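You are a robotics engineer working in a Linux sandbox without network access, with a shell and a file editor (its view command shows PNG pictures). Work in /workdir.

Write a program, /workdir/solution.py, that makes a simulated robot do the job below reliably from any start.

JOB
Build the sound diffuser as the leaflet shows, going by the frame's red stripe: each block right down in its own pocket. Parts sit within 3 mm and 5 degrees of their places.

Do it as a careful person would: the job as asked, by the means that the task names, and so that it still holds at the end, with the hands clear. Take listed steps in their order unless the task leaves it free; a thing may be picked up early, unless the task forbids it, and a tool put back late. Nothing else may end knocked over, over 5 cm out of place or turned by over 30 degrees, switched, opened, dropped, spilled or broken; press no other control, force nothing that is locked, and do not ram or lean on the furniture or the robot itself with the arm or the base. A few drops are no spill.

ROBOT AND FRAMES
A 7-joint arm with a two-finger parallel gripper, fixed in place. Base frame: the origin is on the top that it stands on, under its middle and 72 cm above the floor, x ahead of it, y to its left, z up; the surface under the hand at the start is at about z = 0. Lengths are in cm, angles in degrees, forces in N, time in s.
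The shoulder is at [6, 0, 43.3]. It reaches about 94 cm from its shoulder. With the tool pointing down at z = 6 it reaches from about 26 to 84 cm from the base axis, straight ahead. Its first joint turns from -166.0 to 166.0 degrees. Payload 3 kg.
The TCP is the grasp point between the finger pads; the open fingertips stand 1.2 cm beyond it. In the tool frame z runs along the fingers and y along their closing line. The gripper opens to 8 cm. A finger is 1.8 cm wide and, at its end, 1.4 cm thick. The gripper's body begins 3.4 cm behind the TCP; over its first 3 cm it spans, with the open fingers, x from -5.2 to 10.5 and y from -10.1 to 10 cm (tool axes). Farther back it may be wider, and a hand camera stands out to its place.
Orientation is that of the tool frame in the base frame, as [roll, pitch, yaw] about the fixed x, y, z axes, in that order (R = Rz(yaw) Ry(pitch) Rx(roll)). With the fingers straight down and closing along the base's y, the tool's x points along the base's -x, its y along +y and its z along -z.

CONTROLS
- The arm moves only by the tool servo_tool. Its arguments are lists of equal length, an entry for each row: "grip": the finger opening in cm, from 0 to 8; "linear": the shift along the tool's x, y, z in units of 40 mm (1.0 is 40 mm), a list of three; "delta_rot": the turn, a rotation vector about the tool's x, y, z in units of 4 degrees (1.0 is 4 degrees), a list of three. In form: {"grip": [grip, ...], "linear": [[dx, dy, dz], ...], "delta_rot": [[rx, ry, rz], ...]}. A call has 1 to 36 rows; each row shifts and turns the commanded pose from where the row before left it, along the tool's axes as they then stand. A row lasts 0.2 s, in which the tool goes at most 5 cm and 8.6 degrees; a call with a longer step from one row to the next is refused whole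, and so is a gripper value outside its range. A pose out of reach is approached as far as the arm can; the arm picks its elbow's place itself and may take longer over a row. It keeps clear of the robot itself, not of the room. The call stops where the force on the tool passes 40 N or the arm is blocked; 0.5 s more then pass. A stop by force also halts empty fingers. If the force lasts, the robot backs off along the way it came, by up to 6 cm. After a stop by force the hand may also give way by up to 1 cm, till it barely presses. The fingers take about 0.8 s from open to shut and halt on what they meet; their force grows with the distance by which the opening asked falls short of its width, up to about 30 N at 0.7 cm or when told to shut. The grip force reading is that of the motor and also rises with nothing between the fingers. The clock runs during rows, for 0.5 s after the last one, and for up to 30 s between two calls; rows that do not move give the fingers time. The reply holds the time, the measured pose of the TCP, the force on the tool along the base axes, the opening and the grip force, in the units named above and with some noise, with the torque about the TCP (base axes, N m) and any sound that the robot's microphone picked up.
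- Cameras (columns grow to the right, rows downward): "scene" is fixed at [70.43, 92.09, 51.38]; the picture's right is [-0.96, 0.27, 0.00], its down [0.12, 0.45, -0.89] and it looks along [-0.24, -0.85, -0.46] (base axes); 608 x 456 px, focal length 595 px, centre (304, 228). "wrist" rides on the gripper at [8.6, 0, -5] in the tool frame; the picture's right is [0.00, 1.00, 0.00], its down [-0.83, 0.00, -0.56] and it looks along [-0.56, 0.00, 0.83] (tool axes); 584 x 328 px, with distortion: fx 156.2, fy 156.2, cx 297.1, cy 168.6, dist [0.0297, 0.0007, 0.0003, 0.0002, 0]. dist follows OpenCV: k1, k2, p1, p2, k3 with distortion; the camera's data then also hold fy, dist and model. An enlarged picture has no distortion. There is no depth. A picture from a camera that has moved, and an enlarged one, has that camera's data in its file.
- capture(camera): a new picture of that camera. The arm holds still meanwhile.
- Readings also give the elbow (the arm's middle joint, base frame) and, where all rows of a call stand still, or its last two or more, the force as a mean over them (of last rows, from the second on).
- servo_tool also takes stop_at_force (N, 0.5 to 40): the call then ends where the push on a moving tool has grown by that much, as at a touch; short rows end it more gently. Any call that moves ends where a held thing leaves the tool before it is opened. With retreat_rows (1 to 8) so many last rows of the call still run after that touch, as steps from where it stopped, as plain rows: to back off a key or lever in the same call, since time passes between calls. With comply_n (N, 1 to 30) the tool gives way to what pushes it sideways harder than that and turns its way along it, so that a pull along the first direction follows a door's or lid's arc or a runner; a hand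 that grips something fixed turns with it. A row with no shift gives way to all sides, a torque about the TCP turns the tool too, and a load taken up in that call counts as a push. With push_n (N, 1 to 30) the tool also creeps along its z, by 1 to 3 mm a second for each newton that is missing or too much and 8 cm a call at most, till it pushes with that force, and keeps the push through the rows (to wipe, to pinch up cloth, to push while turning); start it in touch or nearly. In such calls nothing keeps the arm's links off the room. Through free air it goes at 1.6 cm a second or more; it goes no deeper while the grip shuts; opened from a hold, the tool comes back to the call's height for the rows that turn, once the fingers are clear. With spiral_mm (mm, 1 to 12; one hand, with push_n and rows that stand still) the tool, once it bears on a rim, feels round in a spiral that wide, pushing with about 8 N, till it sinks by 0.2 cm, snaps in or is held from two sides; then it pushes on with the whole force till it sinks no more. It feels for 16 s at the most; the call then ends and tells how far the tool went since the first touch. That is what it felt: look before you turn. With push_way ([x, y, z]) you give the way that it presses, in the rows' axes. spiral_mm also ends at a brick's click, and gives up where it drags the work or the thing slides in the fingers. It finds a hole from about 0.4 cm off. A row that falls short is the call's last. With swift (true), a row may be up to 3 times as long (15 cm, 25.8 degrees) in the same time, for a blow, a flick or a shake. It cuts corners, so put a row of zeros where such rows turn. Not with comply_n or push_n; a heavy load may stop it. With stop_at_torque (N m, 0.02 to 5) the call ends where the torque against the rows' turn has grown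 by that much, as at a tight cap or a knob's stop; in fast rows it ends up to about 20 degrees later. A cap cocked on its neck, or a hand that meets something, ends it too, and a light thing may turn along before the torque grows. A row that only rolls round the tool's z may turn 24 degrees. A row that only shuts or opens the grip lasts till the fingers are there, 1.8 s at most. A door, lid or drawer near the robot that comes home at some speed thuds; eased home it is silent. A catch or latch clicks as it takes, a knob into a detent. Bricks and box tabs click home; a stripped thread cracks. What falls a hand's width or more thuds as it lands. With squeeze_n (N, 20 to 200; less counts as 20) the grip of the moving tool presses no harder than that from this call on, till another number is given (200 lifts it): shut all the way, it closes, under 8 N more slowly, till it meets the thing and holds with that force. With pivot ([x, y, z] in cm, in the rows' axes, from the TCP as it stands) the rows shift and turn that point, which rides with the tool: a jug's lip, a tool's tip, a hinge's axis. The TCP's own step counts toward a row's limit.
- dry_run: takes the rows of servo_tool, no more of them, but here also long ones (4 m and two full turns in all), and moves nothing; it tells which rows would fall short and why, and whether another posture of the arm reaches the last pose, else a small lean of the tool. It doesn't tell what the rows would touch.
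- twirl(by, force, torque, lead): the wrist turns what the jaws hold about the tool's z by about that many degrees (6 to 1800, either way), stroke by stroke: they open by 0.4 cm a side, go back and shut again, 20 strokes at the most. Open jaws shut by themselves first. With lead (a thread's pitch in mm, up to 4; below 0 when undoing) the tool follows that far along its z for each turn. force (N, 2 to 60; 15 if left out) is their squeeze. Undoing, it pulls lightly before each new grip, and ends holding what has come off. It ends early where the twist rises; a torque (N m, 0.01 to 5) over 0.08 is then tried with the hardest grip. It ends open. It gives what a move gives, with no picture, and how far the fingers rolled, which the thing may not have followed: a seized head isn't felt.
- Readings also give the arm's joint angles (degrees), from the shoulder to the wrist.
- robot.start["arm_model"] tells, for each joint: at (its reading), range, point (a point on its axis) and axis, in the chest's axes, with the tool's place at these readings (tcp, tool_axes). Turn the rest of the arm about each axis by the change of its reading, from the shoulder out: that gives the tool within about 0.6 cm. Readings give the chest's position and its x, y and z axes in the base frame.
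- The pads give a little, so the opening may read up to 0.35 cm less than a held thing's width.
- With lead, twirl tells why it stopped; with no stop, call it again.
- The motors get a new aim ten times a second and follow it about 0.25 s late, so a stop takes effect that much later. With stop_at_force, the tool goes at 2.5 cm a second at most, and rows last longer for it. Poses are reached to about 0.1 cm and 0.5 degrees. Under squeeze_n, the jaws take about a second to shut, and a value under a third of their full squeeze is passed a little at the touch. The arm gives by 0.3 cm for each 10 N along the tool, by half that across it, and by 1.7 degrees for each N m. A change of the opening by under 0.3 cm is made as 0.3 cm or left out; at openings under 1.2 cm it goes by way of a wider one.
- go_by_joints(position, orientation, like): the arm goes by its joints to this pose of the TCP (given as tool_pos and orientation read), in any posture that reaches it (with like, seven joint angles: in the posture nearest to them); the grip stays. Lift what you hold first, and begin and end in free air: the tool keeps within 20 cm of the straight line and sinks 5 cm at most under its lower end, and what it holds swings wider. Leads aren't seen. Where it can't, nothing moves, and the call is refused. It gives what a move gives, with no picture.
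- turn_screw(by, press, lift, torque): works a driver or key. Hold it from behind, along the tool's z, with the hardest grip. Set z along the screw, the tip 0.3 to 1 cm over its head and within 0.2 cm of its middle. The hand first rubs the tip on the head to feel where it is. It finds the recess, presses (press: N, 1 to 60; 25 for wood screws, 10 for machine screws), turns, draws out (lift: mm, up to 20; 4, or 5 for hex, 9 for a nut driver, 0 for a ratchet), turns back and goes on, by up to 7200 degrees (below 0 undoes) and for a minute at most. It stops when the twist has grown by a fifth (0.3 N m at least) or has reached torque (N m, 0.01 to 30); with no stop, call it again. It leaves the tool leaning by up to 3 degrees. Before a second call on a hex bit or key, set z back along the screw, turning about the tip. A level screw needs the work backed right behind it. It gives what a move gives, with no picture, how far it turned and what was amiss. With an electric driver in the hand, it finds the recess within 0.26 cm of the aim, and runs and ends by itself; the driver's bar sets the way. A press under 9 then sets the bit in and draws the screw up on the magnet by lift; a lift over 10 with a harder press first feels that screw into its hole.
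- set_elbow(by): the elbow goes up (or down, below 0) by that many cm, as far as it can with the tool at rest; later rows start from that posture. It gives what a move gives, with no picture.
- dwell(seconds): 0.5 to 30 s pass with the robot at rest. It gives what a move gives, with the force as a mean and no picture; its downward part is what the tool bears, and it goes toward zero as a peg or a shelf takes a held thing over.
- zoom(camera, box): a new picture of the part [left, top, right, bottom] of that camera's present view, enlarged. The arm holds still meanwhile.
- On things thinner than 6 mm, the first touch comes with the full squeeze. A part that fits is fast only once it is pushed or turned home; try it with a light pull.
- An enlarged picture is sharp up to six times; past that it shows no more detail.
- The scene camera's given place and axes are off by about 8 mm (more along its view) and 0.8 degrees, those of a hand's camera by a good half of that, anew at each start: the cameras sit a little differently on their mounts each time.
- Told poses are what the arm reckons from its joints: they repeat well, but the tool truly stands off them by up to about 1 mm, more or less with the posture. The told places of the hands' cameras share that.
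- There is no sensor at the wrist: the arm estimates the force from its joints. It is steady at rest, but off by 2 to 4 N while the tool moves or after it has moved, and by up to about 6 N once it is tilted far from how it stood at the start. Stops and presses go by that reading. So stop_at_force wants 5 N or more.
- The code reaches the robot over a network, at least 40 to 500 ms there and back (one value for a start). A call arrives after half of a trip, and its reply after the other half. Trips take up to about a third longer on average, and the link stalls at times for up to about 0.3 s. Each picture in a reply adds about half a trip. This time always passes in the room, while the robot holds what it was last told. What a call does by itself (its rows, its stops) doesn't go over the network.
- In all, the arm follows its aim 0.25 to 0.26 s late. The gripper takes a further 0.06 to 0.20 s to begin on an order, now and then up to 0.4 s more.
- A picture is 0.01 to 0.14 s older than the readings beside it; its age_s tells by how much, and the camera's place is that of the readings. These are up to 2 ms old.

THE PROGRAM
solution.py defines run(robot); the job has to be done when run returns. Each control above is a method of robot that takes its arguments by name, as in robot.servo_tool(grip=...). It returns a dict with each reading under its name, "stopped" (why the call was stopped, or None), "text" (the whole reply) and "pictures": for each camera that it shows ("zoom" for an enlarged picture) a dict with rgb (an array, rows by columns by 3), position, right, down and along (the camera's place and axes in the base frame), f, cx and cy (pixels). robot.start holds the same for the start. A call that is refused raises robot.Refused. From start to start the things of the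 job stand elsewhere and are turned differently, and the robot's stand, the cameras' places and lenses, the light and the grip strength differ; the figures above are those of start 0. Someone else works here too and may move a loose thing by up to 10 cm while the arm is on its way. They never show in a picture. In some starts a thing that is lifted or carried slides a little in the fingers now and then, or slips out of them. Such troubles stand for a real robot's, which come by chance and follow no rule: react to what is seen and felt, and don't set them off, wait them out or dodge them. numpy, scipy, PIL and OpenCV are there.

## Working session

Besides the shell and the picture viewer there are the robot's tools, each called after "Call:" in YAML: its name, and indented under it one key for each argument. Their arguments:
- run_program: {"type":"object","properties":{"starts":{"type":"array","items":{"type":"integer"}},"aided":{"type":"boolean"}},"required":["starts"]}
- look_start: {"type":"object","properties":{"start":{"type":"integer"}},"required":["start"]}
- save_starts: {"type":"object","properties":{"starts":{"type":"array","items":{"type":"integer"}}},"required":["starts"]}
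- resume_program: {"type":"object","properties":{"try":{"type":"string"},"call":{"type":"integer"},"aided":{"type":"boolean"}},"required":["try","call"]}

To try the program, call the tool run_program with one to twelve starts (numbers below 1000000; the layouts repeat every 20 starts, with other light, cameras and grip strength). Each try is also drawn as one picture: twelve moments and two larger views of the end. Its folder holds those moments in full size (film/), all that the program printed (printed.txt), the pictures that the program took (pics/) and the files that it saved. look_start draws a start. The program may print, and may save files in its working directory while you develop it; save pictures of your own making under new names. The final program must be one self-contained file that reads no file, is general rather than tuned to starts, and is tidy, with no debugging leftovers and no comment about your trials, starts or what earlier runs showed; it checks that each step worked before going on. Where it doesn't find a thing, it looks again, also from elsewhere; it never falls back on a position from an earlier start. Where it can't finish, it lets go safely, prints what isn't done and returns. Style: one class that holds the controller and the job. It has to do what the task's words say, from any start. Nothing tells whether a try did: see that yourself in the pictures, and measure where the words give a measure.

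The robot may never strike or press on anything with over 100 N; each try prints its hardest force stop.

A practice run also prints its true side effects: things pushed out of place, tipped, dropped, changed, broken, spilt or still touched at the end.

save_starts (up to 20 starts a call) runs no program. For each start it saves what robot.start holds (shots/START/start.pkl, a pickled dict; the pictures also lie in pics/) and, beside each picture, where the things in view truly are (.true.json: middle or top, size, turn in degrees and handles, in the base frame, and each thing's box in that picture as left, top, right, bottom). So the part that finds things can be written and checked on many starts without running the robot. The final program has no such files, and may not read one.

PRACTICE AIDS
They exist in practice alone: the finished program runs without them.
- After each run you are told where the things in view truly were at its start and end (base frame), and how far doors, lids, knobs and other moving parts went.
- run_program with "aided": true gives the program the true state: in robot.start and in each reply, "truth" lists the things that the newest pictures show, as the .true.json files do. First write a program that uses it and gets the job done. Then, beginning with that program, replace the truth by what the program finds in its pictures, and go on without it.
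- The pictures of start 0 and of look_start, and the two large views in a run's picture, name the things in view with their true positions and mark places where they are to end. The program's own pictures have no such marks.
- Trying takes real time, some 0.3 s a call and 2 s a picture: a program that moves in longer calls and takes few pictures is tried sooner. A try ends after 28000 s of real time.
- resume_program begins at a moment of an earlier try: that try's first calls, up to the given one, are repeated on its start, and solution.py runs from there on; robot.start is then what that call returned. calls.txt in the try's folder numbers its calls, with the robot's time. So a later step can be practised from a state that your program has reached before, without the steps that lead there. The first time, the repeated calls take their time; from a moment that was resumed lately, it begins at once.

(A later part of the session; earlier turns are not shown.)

Call:
run_program:
  starts: [3,18]

```text
start 3: the program ran to its end; ended at 1950 s after 739 calls; force stops 0; side effects: none; picture: runs/009_start3/film.png
truly, at the start (base frame, cm): teal diffuser block middle [79.3, 22.5, 4.5], turned -140.0 degrees; cream diffuser block middle [44.3, -3.0, 2.5], turned -133.0 degrees; brown diffuser block middle [69.7, 32.1, 5.5], turned -137.0 degrees; orange diffuser block middle [79.3, 32.1, 3.5], turned -130.0 degrees; teal diffuser block middle [69.7, 41.7, 4.5], turned -134.0 degrees; orange diffuser block middle [34.6, -3.0, 3.5], turned -138.0 degrees; brown diffuser block middle [39.6, -10.9, 5.5], turned 94.0 degrees; teal diffuser block middle [44.3, 6.6, 4.5], turned -135.0 degrees; cream diffuser block middle [34.6, 6.6, 2.5], turned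 -139.0 degrees; brown diffuser block middle [74.5, 46.5, 5.5], turned -132.0 degrees; cream diffuser block middle [74.5, 36.9, 2.5], turned -136.0 degrees; teal diffuser block middle [49.1, 1.8, 4.5], turned -140.0 degrees; cream diffuser block middle [39.5, 11.5, 2.5], turned -133.0 degrees; orange diffuser block middle [29.8, 1.8, 3.5], turned -137.0 degrees; cream diffuser block middle [74.5, 27.3, 2.5], turned -130.0 degrees; orange diffuser block middle [64.9, 36.9, 3.5], turned -134.0 degrees
truly, at the end (base frame, cm): teal diffuser block middle [55.5, 9.4, 5.4], turned -135.0 degrees; cream diffuser block middle [64.0, 17.9, 3.4], turned -134.0 degrees; brown diffuser block middle [54.6, 41.5, 4.3], turned -130.0 degrees; orange diffuser block middle [49.9, 15.1, 4.4], turned -45.0 degrees; teal diffuser block middle [29.4, 33.0, 3.3], turned -90.0 degrees; orange diffuser block middle [38.4, 33.5, 2.3], turned 135.0 degrees; brown diffuser block middle [37.9, 24.5, 4.3], turned 135.0 degrees; teal diffuser block middle [44.3, 9.7, 4.5], turned -140.0 degrees; cream diffuser block middle [52.6, 17.9, 3.4], turned -135.0 degrees; brown diffuser block middle [74.5, 46.5, 5.5], turned -132.0 degrees; cream diffuser block middle [52.7, 12.2, 3.4], turned 135.0 degrees; teal diffuser block middle [49.1, 1.8, 4.5], turned -140.0 degrees; cream diffuser block middle [58.4, 23.6, 3.4], turned -45.0 degrees; orange diffuser block middle [46.7, 34.3, 2.3], turned 0.0 degrees; cream diffuser block middle [58.4, 29.2, 3.4], turned -135.0 degrees; orange diffuser block middle [55.5, 26.4, 4.4], turned -44.0 degrees
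70 moves, 1 slips, 13 inserts; Not finished: too many moves went wrong. Not in place: teal in row 1, column 1; brown in row 1, column 3; orange in row 1, column 4; brown in row 2, column 2; teal in row 2, column 4; brown in row 3, column 1; teal in row 3, column 3; brown in row 4, column 3; orange in row 4, column 4; teal in row

start 18: the program crashed; ended at 1981 s after 755 calls; force stops 0; side effects: none; picture: runs/009_start18/film.png
truly, at the start (base frame, cm): teal diffuser block middle [79.3, 22.5, 4.5], turned -140.0 degrees; cream diffuser block middle [44.3, -3.0, 2.5], turned -133.0 degrees; brown diffuser block middle [69.7, 32.1, 5.5], turned -137.0 degrees; orange diffuser block middle [79.3, 32.1, 3.5], turned -130.0 degrees; teal diffuser block middle [70.1, 42.9, 4.5], turned 91.0 degrees; orange diffuser block middle [34.6, -3.0, 3.5], turned -138.0 degrees; brown diffuser block middle [33.5, -23.0, 2.2], turned 145.0 degrees; teal diffuser block middle [44.3, 6.6, 4.5], turned -135.0 degrees; cream diffuser block middle [34.6, 6.6, 2.5], turned -139.0 degrees; brown diffuser block middle [74.5, 46.5, 5.5], turned -132.0 degrees; cream diffuser block middle [74.5, 36.9, 2.5], turned -136.0 degrees; teal diffuser block middle [51.6, -0.3, 4.5], turned -61.0 degrees; cream diffuser block middle [39.5, 11.5, 2.5], turned -133.0 degrees; orange diffuser block middle [29.8, 1.8, 3.5], turned -137.0 degrees; cream diffuser block middle [74.5, 27.3, 2.5], turned -130.0 degrees; orange diffuser block middle [64.9, 36.9, 3.5], turned -134.0 degrees
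truly, at the end (base frame, cm): teal diffuser block middle [55.5, 9.4, 5.4], turned -135.0 degrees; cream diffuser block middle [63.9, 18.0, 3.4], turned -135.0 degrees; brown diffuser block middle [52.6, 23.6, 6.4], turned -135.0 degrees; orange diffuser block middle [49.9, 20.7, 4.4], turned -45.0 degrees; teal diffuser block middle [55.5, 15.1, 5.4], turned 45.0 degrees; orange diffuser block middle [63.9, 23.6, 4.4], turned -135.0 degrees; brown diffuser block middle [61.2, 26.4, 6.4], turned -135.0 degrees; teal diffuser block middle [55.5, 20.8, 5.4], turned -135.0 degrees; cream diffuser block middle [52.7, 17.9, 3.4], turned -134.0 degrees; brown diffuser block middle [61.1, 20.7, 6.4], turned -135.0 degrees; cream diffuser block middle [52.7, 12.3, 3.4], turned 135.0 degrees; teal diffuser block middle [66.8, 20.7, 5.4], turned -45.0 degrees; cream diffuser block middle [58.2, 23.6, 3.4], turned -135.0 degrees; orange diffuser block middle [55.4, 26.4, 4.4], turned -135.0 degrees; cream diffuser block middle [58.3, 29.2, 3.4], turned -135.0 degrees; orange diffuser block middle [49.8, 15.0, 4.4], turned -45.0 degrees
61 moves, 0 slips, 23 inserts;   there? orange [63.8 23.7  4.4] 0.46 0.81
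Traceback (most recent call last):
  File "solution.py", line 1338, in run
    _run(rec)
    ~~~~^^^^^
  File "solution.py", line 1306, in run
    DiffuserBuilder(robot).run()
    ~~~~~~~~~~~~~~~~~~~~~~~~~~^^
  File "solution.py", line 1294, in run
    self.build()
    ~~~~~~~~~~^^
  File "solution.py", line 1280, in build
    self.survey([self.frame[:3, 3]])
    ~~~~~~~~~~~^^^^^^^^^^^^^^^^^^^^^
  File "solution.py", line 999, in survey
    self.discover(views)
    ~~~~~~~~~~~~~^^^^^^^
  File "solution.py", line 914, in discover
    votes *= untried * np.reshape(lacking, (-1, 1, 1, 1))
    ^^^^^
UnboundLocalError: cannot access local variable 'votes' where it is not associated with a value
```

```bash
cd /workdir; ls runs dev; cat runs/009_start3/debug.txt | head -300
```

```text
dev:
all.sh
build.sh
cols.pkl
common.py
fitframe.py
he2.npy
ik.py
m0.png
m1.png
m2.png
m3.png
mini.py
p0_head.py
p1_motion.py
p2_frame.py
p3_leaflet.py
p4_blocks.py
p5_job.py
rec.py
t_collect.py
test_blocks.py
test_leaf.py
test_plan.py
test_spot.py
tools.py
z.png
z2.png

runs:
002_start0
003_start2
004_start2
005_start9
006_start3
007_start15
007_start18
007_start3
007_start7
007_start8
007_start9
008_start3
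009_start18
009_start3
frame [57.16 18.7   2.64] 0.95
calibrated [56.944 19.512  2.101] -135.06 0.92 6 [ 0.2  -0.31  0.03] [0.62 0.48 0.34]
white [219.83057 210.30273 207.17627]
    elbow [-23.5, 1.1, 31.0, 150.9, -1.4, 28.3, -111.1] [0. 0. 0.] 53.0
    elbow [-15.9, -20.2, 40.6, 170.1, 28.2, 28.7, -32.3] [-0.01  0.   -0.02] 65.3
    elbow [18.7, 50.5, 16.2, 71.8, -14.3, 59.5, -23.4] [-0.08  0.06 -0.03] 72.6
    elbow [29.7, 43.7, 21.9, 91.0, -19.9, 49.4, -120.6] [ 0.06 -0.06 -0.03] 92.5
  parking 120 120 120
99.0 move cream [39.5 11.5  2.5] to (2, 1) lean [10. 10.] cost 2.8
  refined [-0.05  0.02 -0.01] 0.96 []
  down False [-0.08  0.04 -0.01] [ 0.1 -0.3 -0.1]
  in hand [-0.01  0.01  0.01] [0.2 1.5 0.1] [1.   0.68 0.79]
  frame [ 0.02 -0.01  0.01] [ 0.   -0.   -0.04] 0.95 [0.01 0.01]
  insert [ 0.01 -0.03 -0.01] [-1.8, 1.8, 3.5] [-0.21, -0.02, 0.01] False
  left [-0.04 -0.03 -0.13] 0.8 (2, 1)
129.7 move orange [39.5  1.9  3.5] to [46.4 33.   2.3] lean [ 0. -0.] cost 6.0
  there? teal [44.3  6.7  4.5] 0.01 1.12
  refined [0.01 0.01 0.  ] 0.91 [('teal', array([44.3,  6.7,  4.5]))]
  found teal 0.95 [44.26  9.75  4.53] 0.0 0.98
150.0 move orange [39.5  1.9  3.5] to [46.4 33.   2.3] lean [10. 10.] cost 5.8
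  refined [-0.04  0.    0.  ] 0.91 []
  down False [ 0.06 -0.02  0.07] [ 0.  -0.2 -0. ]
  in hand [-0.1  -0.   -0.01] [-0.1 -0.5  0. ] [1.   0.8  0.82]
  park True [-0.03 -0.02 -0.  ] [0.2, -0.8, 1.6]
  left [ 0.01 -0.06 -0.05] 1.0 None
181.1 move cream [34.7  6.7  2.5] to (2, 3) lean [10. 10.] cost 1.9
  refined [ 0.04 -0.03 -0.  ] 0.66 []
  down False [ 0.08  0.15 -0.06] [ 0.3 -0.1 -0. ]
  in hand [-0.05  0.    0.07] [-0.2 -1.  -0.1] [0.98 0.98 0.79]
  frame [0.03 0.08 0.02] [ 0.    0.   -0.13] 0.93 [0.013 0.013]
  insert [-0.04  0.02  0.04] [0.7, -0.5, 1.7] [0.14, -0.03, -0.06] True
  left [ 0.02 -0.03 -0.07] 0.82 (2, 3)
211.8 move brown [ 39.6 -10.8   5.6] to [37.9 24.5  4.3] lean [10. 10.] cost 5.5
  refined [-0.02 -0.01  0.  ] 0.95 []
  down False [0.01 0.02 0.04] [-0.3 -0.2  0.1]
  in hand [-0.1   0.01 -0.04] [ 0.1 -0.6 -0. ] [0.95 0.69 0.73]
  park True [0.05 0.06 0.04] [1.1, 0.5, 0.3]
  left [0.07 0.08 0.01] 0.98 None
239.4 move cream [44.3 -2.9  2.5] to (0, 1) lean [-10. -10.] cost 2.8
  there? cream [44.3 -2.9  2.5] 0.55 1.12
  refined [ 0.01  0.09 -0.01] 0.59 []
  down False [0.02 0.04 0.07] [0.2 0.  0.1]
  in hand [-0.01  0.02  0.09] [ 0.2 -0.7  0.2] [1.  1.  0.7]
  frame [0.02 0.05 0.01] [-0.   0.  -0.1] 0.86 [0.019 0.02 ]
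  insert [ 0.03 -0.    0.04] [0.0, -0.3, 4.6] [-0.15, 0.09, 0.09] False
  left [ 0.03 -0.03  0.03] 0.77 (0, 1)
269.1 move brown [69.7 32.2  5.5] to [54.8 41.4  4.3] lean [-0. -0.] cost 5.0
  refined [-0.02  0.05 -0.  ] 1.0 []
  down False [ 0.01 -0.05 -0.  ] [-0.1 -0.1 -0.2]
  in hand [0.02 0.   0.02] [-0.1  0.1  0. ] [0.81 0.77 0.84]
  park True [0.   0.02 0.02] [-0.9, 0.5, 1.9]
  left [0.01 0.02 0.01] 0.98 None
294.2 move teal [79.3 22.6  4.6] to [37.9 41.5  3.3] lean [-0. -0.] cost 5.0
  refined [ 0.02  0.01 -0.01] 0.93 []
  down False [-0.09  0.01 -0.12] [-0.1 -0.1  0.1]
  in hand [-0.08 -0.01 -0.03] [-0.2 -0.4  0. ] [1.   0.69 0.82]
  park True [ 0.05  0.05 -0.  ] [0.3, -1.2, 0.8]
  left [ 0.09  0.02 -0.05] 1.0 None
324.0 move cream [74.6 27.4  2.5] to (3, 0) lean [-0. -0.] cost 0.8
    elbow [31.1, 29.6, 18.2, 130.9, -24.3, 22.0, -20.1] [-0.02  0.04  0.  ] 326.6
  refined [ 0.01 -0.02 -0.01] 0.98 []
  down False [-0.04 -0.01 -0.14] [0.1 0.2 0.1]
  in hand [-0.03  0.    0.1 ] [-0.1 -0.7 -0.1] [0.9  0.69 0.67]
  frame [0.04 0.05 0.01] [ 0.   -0.   -0.14] 0.85 [0.023 0.026]
  insert [-0.01 -0.01  0.13] [-1.8, -1.4, 7.2] [-0.02, 0.1, -0.17] False
  left [ 0.07 -0.07 -0.04] 0.77 (3, 0)
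355.9 move teal [69.7 41.8  4.4] to [29.4 33.   3.3] lean [ 0. -0.] cost 5.5
  refined [ 0.02  0.   -0.01] 1.0 []
  down False [-0.09  0.01  0.01] [-0.1  0.1  0.1]
  in hand [-0.04  0.    0.08] [ 0.  -0.6 -0. ] [1.   0.82 0.83]
  park True [-0.02  0.05  0.04] [0.8, -0.1, 2.1]
  left [-0.02  0.06 -0.03] 1.0 None
383.4 move brown [79.4 41.8  5.5] to [46.4 49.9  4.3] lean [-20. -20.] cost 8.2
  refined [-0.04  0.02 -0.  ] 0.8 []
  down False [ 0.01 -0.05 -0.11] [-0.1 -0.1 -0.1]
  in hand [-0.01  0.01  0.14] [-0.2 -0.2  0. ] [1.   0.75 0.82]
  park True [-0.06  0.03  0.03] [0.1, -0.5, 2.4]
  left [-0.06  0.05  0.01] 1.0 None
412.1 move cream [74.6 37.   2.4] to (1, 4) lean [10. 10.] cost 2.6
  refined [-0.06  0.01 -0.01] 1.0 []
  down False [ 0.02 -0.06 -0.01] [0.1 0.3 0. ]
  in hand [-0.04 -0.    0.05] [-0.1 -0.9 -0.1] [0.9  0.84 0.73]
  frame [0.02 0.09 0.01] [ 0.    0.   -0.14] 0.96 [0.018 0.017]
  insert [ 0.04 -0.01  0.04] [-1.7, -0.4, 4.1] [0.02, -0.05, 0.14] False
  left [ 0.07 -0.06 -0.09] 0.79 (1, 4)
442.9 move orange [64.9 37.   3.4] to (1, 0) lean [-0.  0.] cost 0.0
  refined [-0.07  0.03 -0.01] 0.95 []
  down False [ 0.06 -0.04  0.11] [-0.1  0.3 -0.2]
  !! 191 servo_tool stopped in row 6: the held thing left the tool; the commanded pose is now the measured one [] [64.81, 36.98, 15.08] [8.5, 52.0, 28.4, 89.4, -31.5, 46.6, -87.0]
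    elbow [28.8, 52.3, 5.9, 66.9, -5.1, 60.8, -114.8] [-0.01  0.04 -0.01] 467.4
  found orange 0.9 [60.58 42.96  2.24] 0.0 0.88
475.3 move orange [46.4 32.9  2.2] to (0, 3) lean [-0. -0.] cost 0.1
  refined [-0.01 -0.    0.  ] 0.98 []
  down False [-0.03 -0.04  0.14] [0.3 0.2 0.2]
  in hand [-0.06  0.    0.06] [-0.1  0.1 -0. ] [0.79 0.64 0.77]
  frame [0.02 0.08 0.01] [-0.    0.   -0.16] 0.9 [0.015 0.017]
  insert [-0.01  0.08 -0.02] [0.0, -0.6, 0.3] [0.05, 0.05, 0.24] True
  left [-0.01 -0.03 -0.04] 0.82 (0, 3)
508.9 move orange [34.7 -2.9  3.5] to (1, 0) lean [10. 10.] cost 1.1
  there? orange [58.3 12.4  4.4] 0.52 0.94
  there? cream [52.7 18.1  3.3] 0.45 1.0
  there? cream [52.8 12.4  3.3] 0.39 0.75
  refined [ 0.01 -0.01 -0.01] 0.86 [('cream', array([52.8, 12.4,  3.3]))]
  found cream 0.76 [52.79 12.37  3.47] 0.0 0.72
529.4 move orange [34.7 -2.9  3.5] to (1, 0) lean [10. 10.] cost 1.1
  there? orange [58.3 12.4  4.4] 0.52 0.94
  there? cream [52.7 18.1  3.3] 0.48 1.06
  refined [ 0.    0.01 -0.01] 0.98 []
  down False [-0.05  0.03 -0.01] [ 0.2 -0.2  0.2]
  in hand [-0.03  0.    0.02] [-0.1 -0.5 -0. ] [0.9  0.52 0.61]
  frame [0.08 0.06 0.01] [ 0.   -0.   -0.18] 0.86 [0.016 0.015]
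  insert [0.04 0.02 0.01] [0.3, -0.4, 3.6] [-0.12, 0.07, 0.03] False
  left [ 0.02 -0.02  0.1 ] 0.8 (1, 0)
562.3 move orange [60.6 43.   2.2] to (3, 1) lean [10. 10.] cost 1.6
  there? orange [64.  23.7  4.5] 0.51 1.12
  refined [ 0.03  0.01 -0.01] 0.96 []
  down False [-0.02 -0.03  0.02] [ 0.   0.  -0.2]
  in hand [-0.04  0.    0.04] [ 0.  -0.1  0. ] [0.64 0.64 0.46]
  frame [0.02 0.12 0.01] [ 0.    0.   -0.19] 0.96 [0.014 0.015]
  insert [ 0.01  0.02 -0.03] [-0.6, -0.1, 4.2] [-0.04, -0.01, 0.1] False
  left [ 0.06 -0.08 -0.05] 0.84 (3, 1)
590.7 move orange [29.8  1.9  3.5] to (3, 3) lean [10. 10.] cost 1.7
  there? cream [52.7 18.1  3.3] 0.52 0.75
  refined [ 0.01  0.07 -0.01] 0.98 []
  down False [-0.03 -0.04  0.06] [-0.   0.4  0. ]
  in hand [ 0.04 -0.    0.03] [-0.1 -0.1 -0.1] [1.   0.86 0.81]
  frame [0.05 0.07 0.01] [ 0.    0.   -0.14] 0.95 [0.011 0.013]
  insert [-0.06  0.05 -0.01] [-1.1, 1.1, 3.1] [-0.12, -0.01, 0.03] False
  left [-0.03 -0.02 -0.03] 1.0 (3, 3)
621.6 move orange [79.3 32.2  3.5] to (2, 4) lean [-10. -10.] cost 2.4
  refined [ 0.03  0.02 -0.01] 0.86 []
  down False [-0.03 -0.09  0.07] [ 0.3  0.1 -0.2]
  in hand [-0.06  0.02  0.08] [ 0.1 -0.5  0. ] [1.  1.  0.8]
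  frame [0.06 0.09 0.  ] [ 0.    0.   -0.07] 0.96 [0.018 0.018]
  insert [-0.    0.04  0.04] [-0.8, -1.0, 2.1] [0.0, -0.12, 0.15] True
  left [-0.02 -0.02 -0.06] 0.95 (2, 4)
651.9 move teal [38.  41.5  3.3] to (0, 4) lean [-0. -0.] cost 0.0
  refined [ 0.02 -0.    0.  ] 1.0 []
  down False [-0.03 -0.08  0.  ] [-0.3  0.3  0. ]
  in hand [-0.03  0.01  0.1 ] [-0.1 -0.4  0. ] [1.   0.69 0.8 ]
  frame [0.04 0.1  0.01] [-0.    0.   -0.11] 0.95 [0.023 0.021]
  insert [ 0.03 -0.03  0.01] [0.9, -0.1, 2.2] [0.11, 0.17, 0.08] False
  left [ 0.06 -0.1   0.01] 0.82 (0, 4)
683.0 move teal [49.1  1.9  4.5] to (1, 3) lean [-0.  0.] cost 0.1
  there? cream [64.  18.1  3.4] 0.49 1.12
  there? cream [58.3 23.7  3.3] 0.18 0.88
  there? orange [49.8 15.3  4.3] 0.3 0.44
  there? orange [55.6 26.5  4.3] 0.5 0.94
  refined [0.   0.06 0.  ] 0.98 [('cream', array([58.3, 23.7,  3.3]))]
  found cream 0.8 [58.39 23.61  3.41] 0.0 0.49
703.8 move teal [49.1  1.9  4.5] to (1, 3) lean [ 0. -0.] cost 0.1
  there? orange [58.3 12.4  4.4] 0.4 0.75
  there? cream [64.  18.1  3.4] 0.54 1.12
  there? cream [58.4 23.6  3.4] 0.3 0.56
  refined [-0.03 -0.02  0.01] 1.0 [('orange', array([58.3, 12.4,  4.4])), ('cream', array([58.4, 23.6,  3.4]))]
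  seed orange [59.        13.         4.7006356] 0.72 3 0.68
  found orange 0.68 [57.88 11.91  5.1 ] 90.0 0.72
  found cream 0.77 [58.42 23.68  3.38] 0.0 0.58
727.8 move orange [57.9 11.9  5.1] to [46.4 33.   1.7] lean [ 0. -0.] cost 11.2
  there? orange [64.  23.7  4.5] 0.39 1.12
  there? cream [58.4 23.7  3.4] 0.51 0.88
  refined [-0.13 -0.09 -0.  ] 1.0 [('orange', array([64. , 23.7,  4.5]))]
  there? orange [57.8 11.8  5.1] 0.52 2.25
  found orange 0.72 [64.07 23.7   4.43] 0.0 0.7
750.3 move orange [57.8 11.8  5.1] to [46.4 33.   1.7] lean [ 0. -0.] cost 11.2
  there? cream [58.4 23.7  3.4] 0.48 0.88
  there? orange [64.1 23.7  4.4] 0.4 1.06
  refined [ 0.01  0.03 -0.  ] 0.93 [('orange', array([64.1, 23.7,  4.4]))]
  found orange 0.75 [64.06 23.69  4.44] 0.0 0.77
773.5 move orange [57.8 11.8  5.1] to [46.4 33.   1.7] lean [ 0. -0.] cost 11.2
  there? cream [58.4 23.7  3.4] 0.44 0.94
  there? orange [64.1 23.7  4.4] 0.38 1.06
  refined [ 0.    0.01 -0.  ] 0.93 [('orange', array([64.1, 23.7,  4.4]))]
  found orange 0.75 [64.04 23.68  4.5 ] 0.0 0.74
796.5 move orange [57.8 11.9  5.1] to [46.4 33.   1.7] lean [ 0. -0.] cost 11.2
  there? cream [58.4 23.7  3.4] 0.54 0.88
  there? orange [64.  23.7  4.5] 0.38 1.12
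  refined [-0.02  0.02 -0.  ] 0.86 [('orange', array([64. , 23.7,  4.5]))]
  found orange 0.76 [64.05 23.69  4.45] 0.0 0.77
819.3 move orange [57.7 11.9  5.1] to [46.4 33.   1.7] lean [ 0. -0.] cost 11.2
  there? cream [58.4 23.7  3.4] 0.49 0.88
  there? orange [64.  23.7  4.4] 0.4 1.06
  refined [ 0.01 -0.03 -0.  ] 0.93 [('orange', array([64. , 23.7,  4.4]))]
  found orange 0.73 [64.05 23.68  4.47] 0.0 0.77
842.6 move orange [57.8 11.8  5.1] to [46.4 33.   1.7] lean [ 0. -0.] cost 11.2
  there? cream [58.4 23.7  3.4] 0.53 0.88
  there? orange [64.1 23.7  4.5] 0.37 1.12
  refined [ 0.05 -0.04 -0.  ] 0.86 [('orange', array([64.1, 23.7,  4.5]))]
  found orange 0.75 [64.06 23.69  4.43] 0.0 0.74
864.8 move orange [57.8 11.8  5.1] to [46.4 33.   1.7] lean [ 0. -0.] cost 11.2
  there? cream [58.4 23.7  3.4] 0.46 0.88
  there? orange [64.1 23.7  4.4] 0.36 1.12
  refined [-0.05  0.04 -0.  ] 1.0 [('orange', array([64.1, 23.7,  4.4]))]
  there? orange [57.7 11.9  5.1] 0.47 2.25
  found orange 0.72 [64.06 23.69  4.45] 0.0 0.74
887.0 move orange [57.7 11.9  5.1] to [46.4 33.   1.7] lean [ 0. -0.] cost 11.2
  there? cream [58.4 23.7  3.4] 0.53 0.94
  there? orange [64.1 23.7  4.5] 0.4 1.06
  refined [ 0.02 -0.04 -0.  ] 1.0 [('orange', array([64.1, 23.7,  4.5]))]
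  found orange 0.74 [64.07 23.69  4.43] 0.0 0.74
910.2 move orange [57.8 11.8  5.1] to [46.4 33.   1.7] lean [ 0. -0.] cost 11.2
  there? cream [58.4 23.7  3.4] 0.43 0.88
  there? orange [64.1 23.7  4.4] 0.36 1.06
  refined [-0.02  0.05 -0.  ] 0.86 [('orange', array([64.1, 23.7,  4.4]))]
  there? orange [57.7 11.9  5.1] 0.47 2.25
  found orange 0.72 [64.07 23.69  4.42] 0.0 0.67
933.1 move orange [57.7 11.9  5.1] to [46.4 33.   1.7] lean [ 0. -0.] cost 11.2
  there? cream [58.4 23.7  3.4] 0.42 0.88
  there? orange [64.1 23.7  4.4] 0.39 1.06
  refined [ 0.03  0.02 -0.  ] 1.0 [('orange', array([64.1, 23.7,  4.4]))]
  found orange 0.75 [64.05 23.69  4.41] 0.0 0.76
955.8 move orange [57.8 11.9  5.1] to [46.4 33.   1.7] lean [ 0. -0.] cost 11.2
  there? cream [58.4 23.7  3.4] 0.5 0.88
  there? orange [64.  23.7  4.4] 0.38 1.06
  refined [-0.01 -0.02 -0.  ] 0.93 [('orange', array([64. , 23.7,  4.4]))]
  there? orange [57.8 11.9  5.1] 0.53 2.25
  found orange 0.74 [64.05 23.68  4.45] 0.0 0.73
978.7 move orange [57.8 11.9  5.1] to [46.4 33.   1.7] lean [ 0. -0.] cost 11.2
  there? cream [58.4 23.7  3.4] 0.45 0.88
  there? orange [64.1 23.7  4.5] 0.39 1.0
  refined [ 0.   -0.02 -0.  ] 0.86 [('orange', array([64.1, 23.7,  4.5]))]
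  there? orange [57.8 11.8  5.1] 0.54 2.25
  found orange 0.75 [64.04 23.69  4.48] 0.0 0.76
1001.1 move orange [57.8 11.8  5.1] to [46.4 33.   1.7] lean [ 0. -0.] cost 11.2
  there? cream [58.4 23.7  3.4] 0.51 0.88
  there? orange [64.  23.7  4.5] 0.38 1.0
  refined [-0.01  0.02 -0.  ] 0.93 [('orange', array([64. , 23.7,  4.5]))]
  there? orange [57.8 11.9  5.1] 0.5 2.25
  found orange 0.74 [64.05 23.7   4.39] 0.0 0.77
1024.5 move orange [57.8 11.9  5.1] to [46.4 33.   1.7] lean [ 0. -0.] cost 11.2
  there? cream [58.4 23.7  3.4] 0.47 0.88
  there? orange [64.1 23.7  4.4] 0.35 1.12
  refined [ 0.01  0.01 -0.  ] 0.93 [('orange', array([64.1, 23.7,  4.4]))]
  found orange 0.75 [64.07 23.69  4.46] 0.0 0.76
1047.8 move orange [57.8 11.9  5.1] to [46.4 33.   1.7] lean [ 0. -0.] cost 11.2
  there? cream [58.4 23.7  3.4] 0.48 0.88
  there? orange [64.1 23.7  4.5] 0.41 1.06
  refined [ 0.  0. -0.] 0.86 [('orange', array([64.1, 23.7,  4.5]))]
  there? orange [57.8 11.9  5.1] 0.49 2.25
  found orange 0.73 [64.04 23.69  4.44] 0.0 0.74
1070.8 move orange [57.8 11.9  5.1] to [46.4 33.   1.7] lean [ 0. -0.] cost 11.2
  there? cream [58.4 23.7  3.4] 0.5 0.94
  there? orange [64.  23.7  4.4] 0.4 1.0
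  refined [-0. -0. -0.] 0.93 [('orange', array([64. , 23.7,  4.4]))]
  there? orange [57.8 11.9  5.1] 0.53 2.25
  found orange 0.75 [64.05 23.69  4.46] 0.0 0.75
1093.7 move orange [57.8 11.9  5.1] to [46.4 33.   1.7] lean [ 0. -0.] cost 11.2
  there? cream [58.4 23.7  3.4] 0.51 0.94
  there? orange [64.1 23.7  4.5] 0.4 1.12
  refined [0.01 0.01 0.  ] 1.0 [('orange', array([64.1, 23.7,  4.5]))]
  found orange 0.75 [64.06 23.69  4.43] 0.0 0.76
1117.5 move orange [57.8 11.9  5.1] to [46.4 33.   1.7] lean [ 0. -0.] cost 11.2
  there? cream [58.4 23.7  3.4] 0.53 0.94
  there? orange [64.1 23.7  4.4] 0.38 1.12
  refined [ 0.   -0.04 -0.  ] 1.0 [('orange', array([64.1, 23.7,  4.4]))]
  there? orange [57.8 11.8  5.1] 0.53 2.25
  found orange 0.76 [64.04 23.68  4.45] 0.0 0.75
1141.9 move orange [57.8 11.8  5.1] to [46.4 33.   1.7] lean [ 0. -0.] cost 11.2
  there? cream [58.4 23.7  3.4] 0.5 0.88
  there? orange [64.  23.7  4.5] 0.37 1.12
  refined [ 0.    0.05 -0.  ] 0.93 [('orange', array([64. , 23.7,  4.5]))]
  found orange 0.75 [64.05 23.69  4.43] 0.0 0.76
1166.5 move orange [57.8 11.9  5.1] to [46.4 33.   1.7] lean [ 0. -0.] cost 11.2
  there? cream [58.4 23.7  3.4] 0.53 0.88
  there? orange [64.  23.7  4.4] 0.39 1.06
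  refined [-0.01 -0.03 -0.  ] 0.93 [('orange', array([64. , 23.7,  4.4]))]
  found orange 0.77 [64.05 23.68  4.44] 0.0 0.74
1191.4 move orange [57.8 11.8  5.1] to [46.4 33.   1.7] lean [ 0. -0.] cost 11.2
  there? cream [58.4 23.7  3.4] 0.43 0.94
  there? orange [64.  23.7  4.4] 0.41 1.0
  refined [ 0.02  0.02 -0.  ] 1.0 [('orange', array([64. , 23.7,  4.4]))]
  there? orange [57.8 11.9  5.1] 0.5 2.25
  found orange 0.75 [64.06 23.67  4.45] 0.0 0.75
1216.3 move orange [57.8 11.9  5.1] to [46.4 33.   1.7] lean [ 0. -0.] cost 11.2
  there? cream [58.4 23.7  3.4] 0.49 0.88
  there? orange [64.1 23.7  4.4] 0.33 1.12
  refined [-0.03 -0.   -0.  ] 0.93 [('orange', array([64.1, 23.7,  4.4]))]
  found orange 0.75 [64.05 23.69  4.44] 0.0 0.76
1241.1 move orange [57.8 11.9  5.1] to [46.4 33.   1.7] lean [ 0. -0.] cost 11.2
  there? cream [58.4 23.7  3.4] 0.47 0.88
  there? orange [64.1 23.7  4.4] 0.31 1.12
  refined [-0.01  0.02 -0.  ] 0.86 [('orange', array([64.1, 23.7,  4.4]))]
  there? orange [57.8 11.9  5.1] 0.5 2.25
  found orange 0.73 [64.04 23.66  4.5 ] 0.0 0.76
1266.2 move orange [57.8 11.9  5.1] to [46.4 33.   1.7] lean [ 0. -0.] cost 11.2
  there? cream [58.4 23.7  3.4] 0.53 0.88
  there? orange [64.  23.7  4.5] 0.39 1.12
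  refined [ 0.06 -0.05 -0.  ] 0.93 [('orange', array([64. , 23.7,  4.5]))]
  there? orange [57.8 11.8  5.1] 0.44 2.25
  found orange 0.74 [64.06 23.68  4.43] 0.0 0.76
1290.8 move orange [57.8 11.8  5.1] to [46.4 33.   1.7] lean [ 0. -0.] cost 11.2
  there? orange [55.6 26.5  4.3] 0.54 1.0
  there? cream [58.4 23.7  3.4] 0.51 0.88
  there? orange [64.1 23.7  4.4] 0.27 1.12
  refined [-0.03  0.02 -0.  ] 0.79 [('orange', array([64.1, 23.7,  4.4]))]
  found orange 0.76 [64.05 23.69  4.44] 0.0 0.78
1315.5 move orange [57.8 11.9  5.1] to [46.4 33.   1.7] lean [ 0. -0.] cost 11.2
  there? cream [58.4 23.7  3.4] 0.47 0.88
  there? orange [64.1 23.7  4.4] 0.38 1.12
  refined [ 0.   -0.03 -0.  ] 0.93 [('orange', array([64.1, 23.7,  4.4]))]
```

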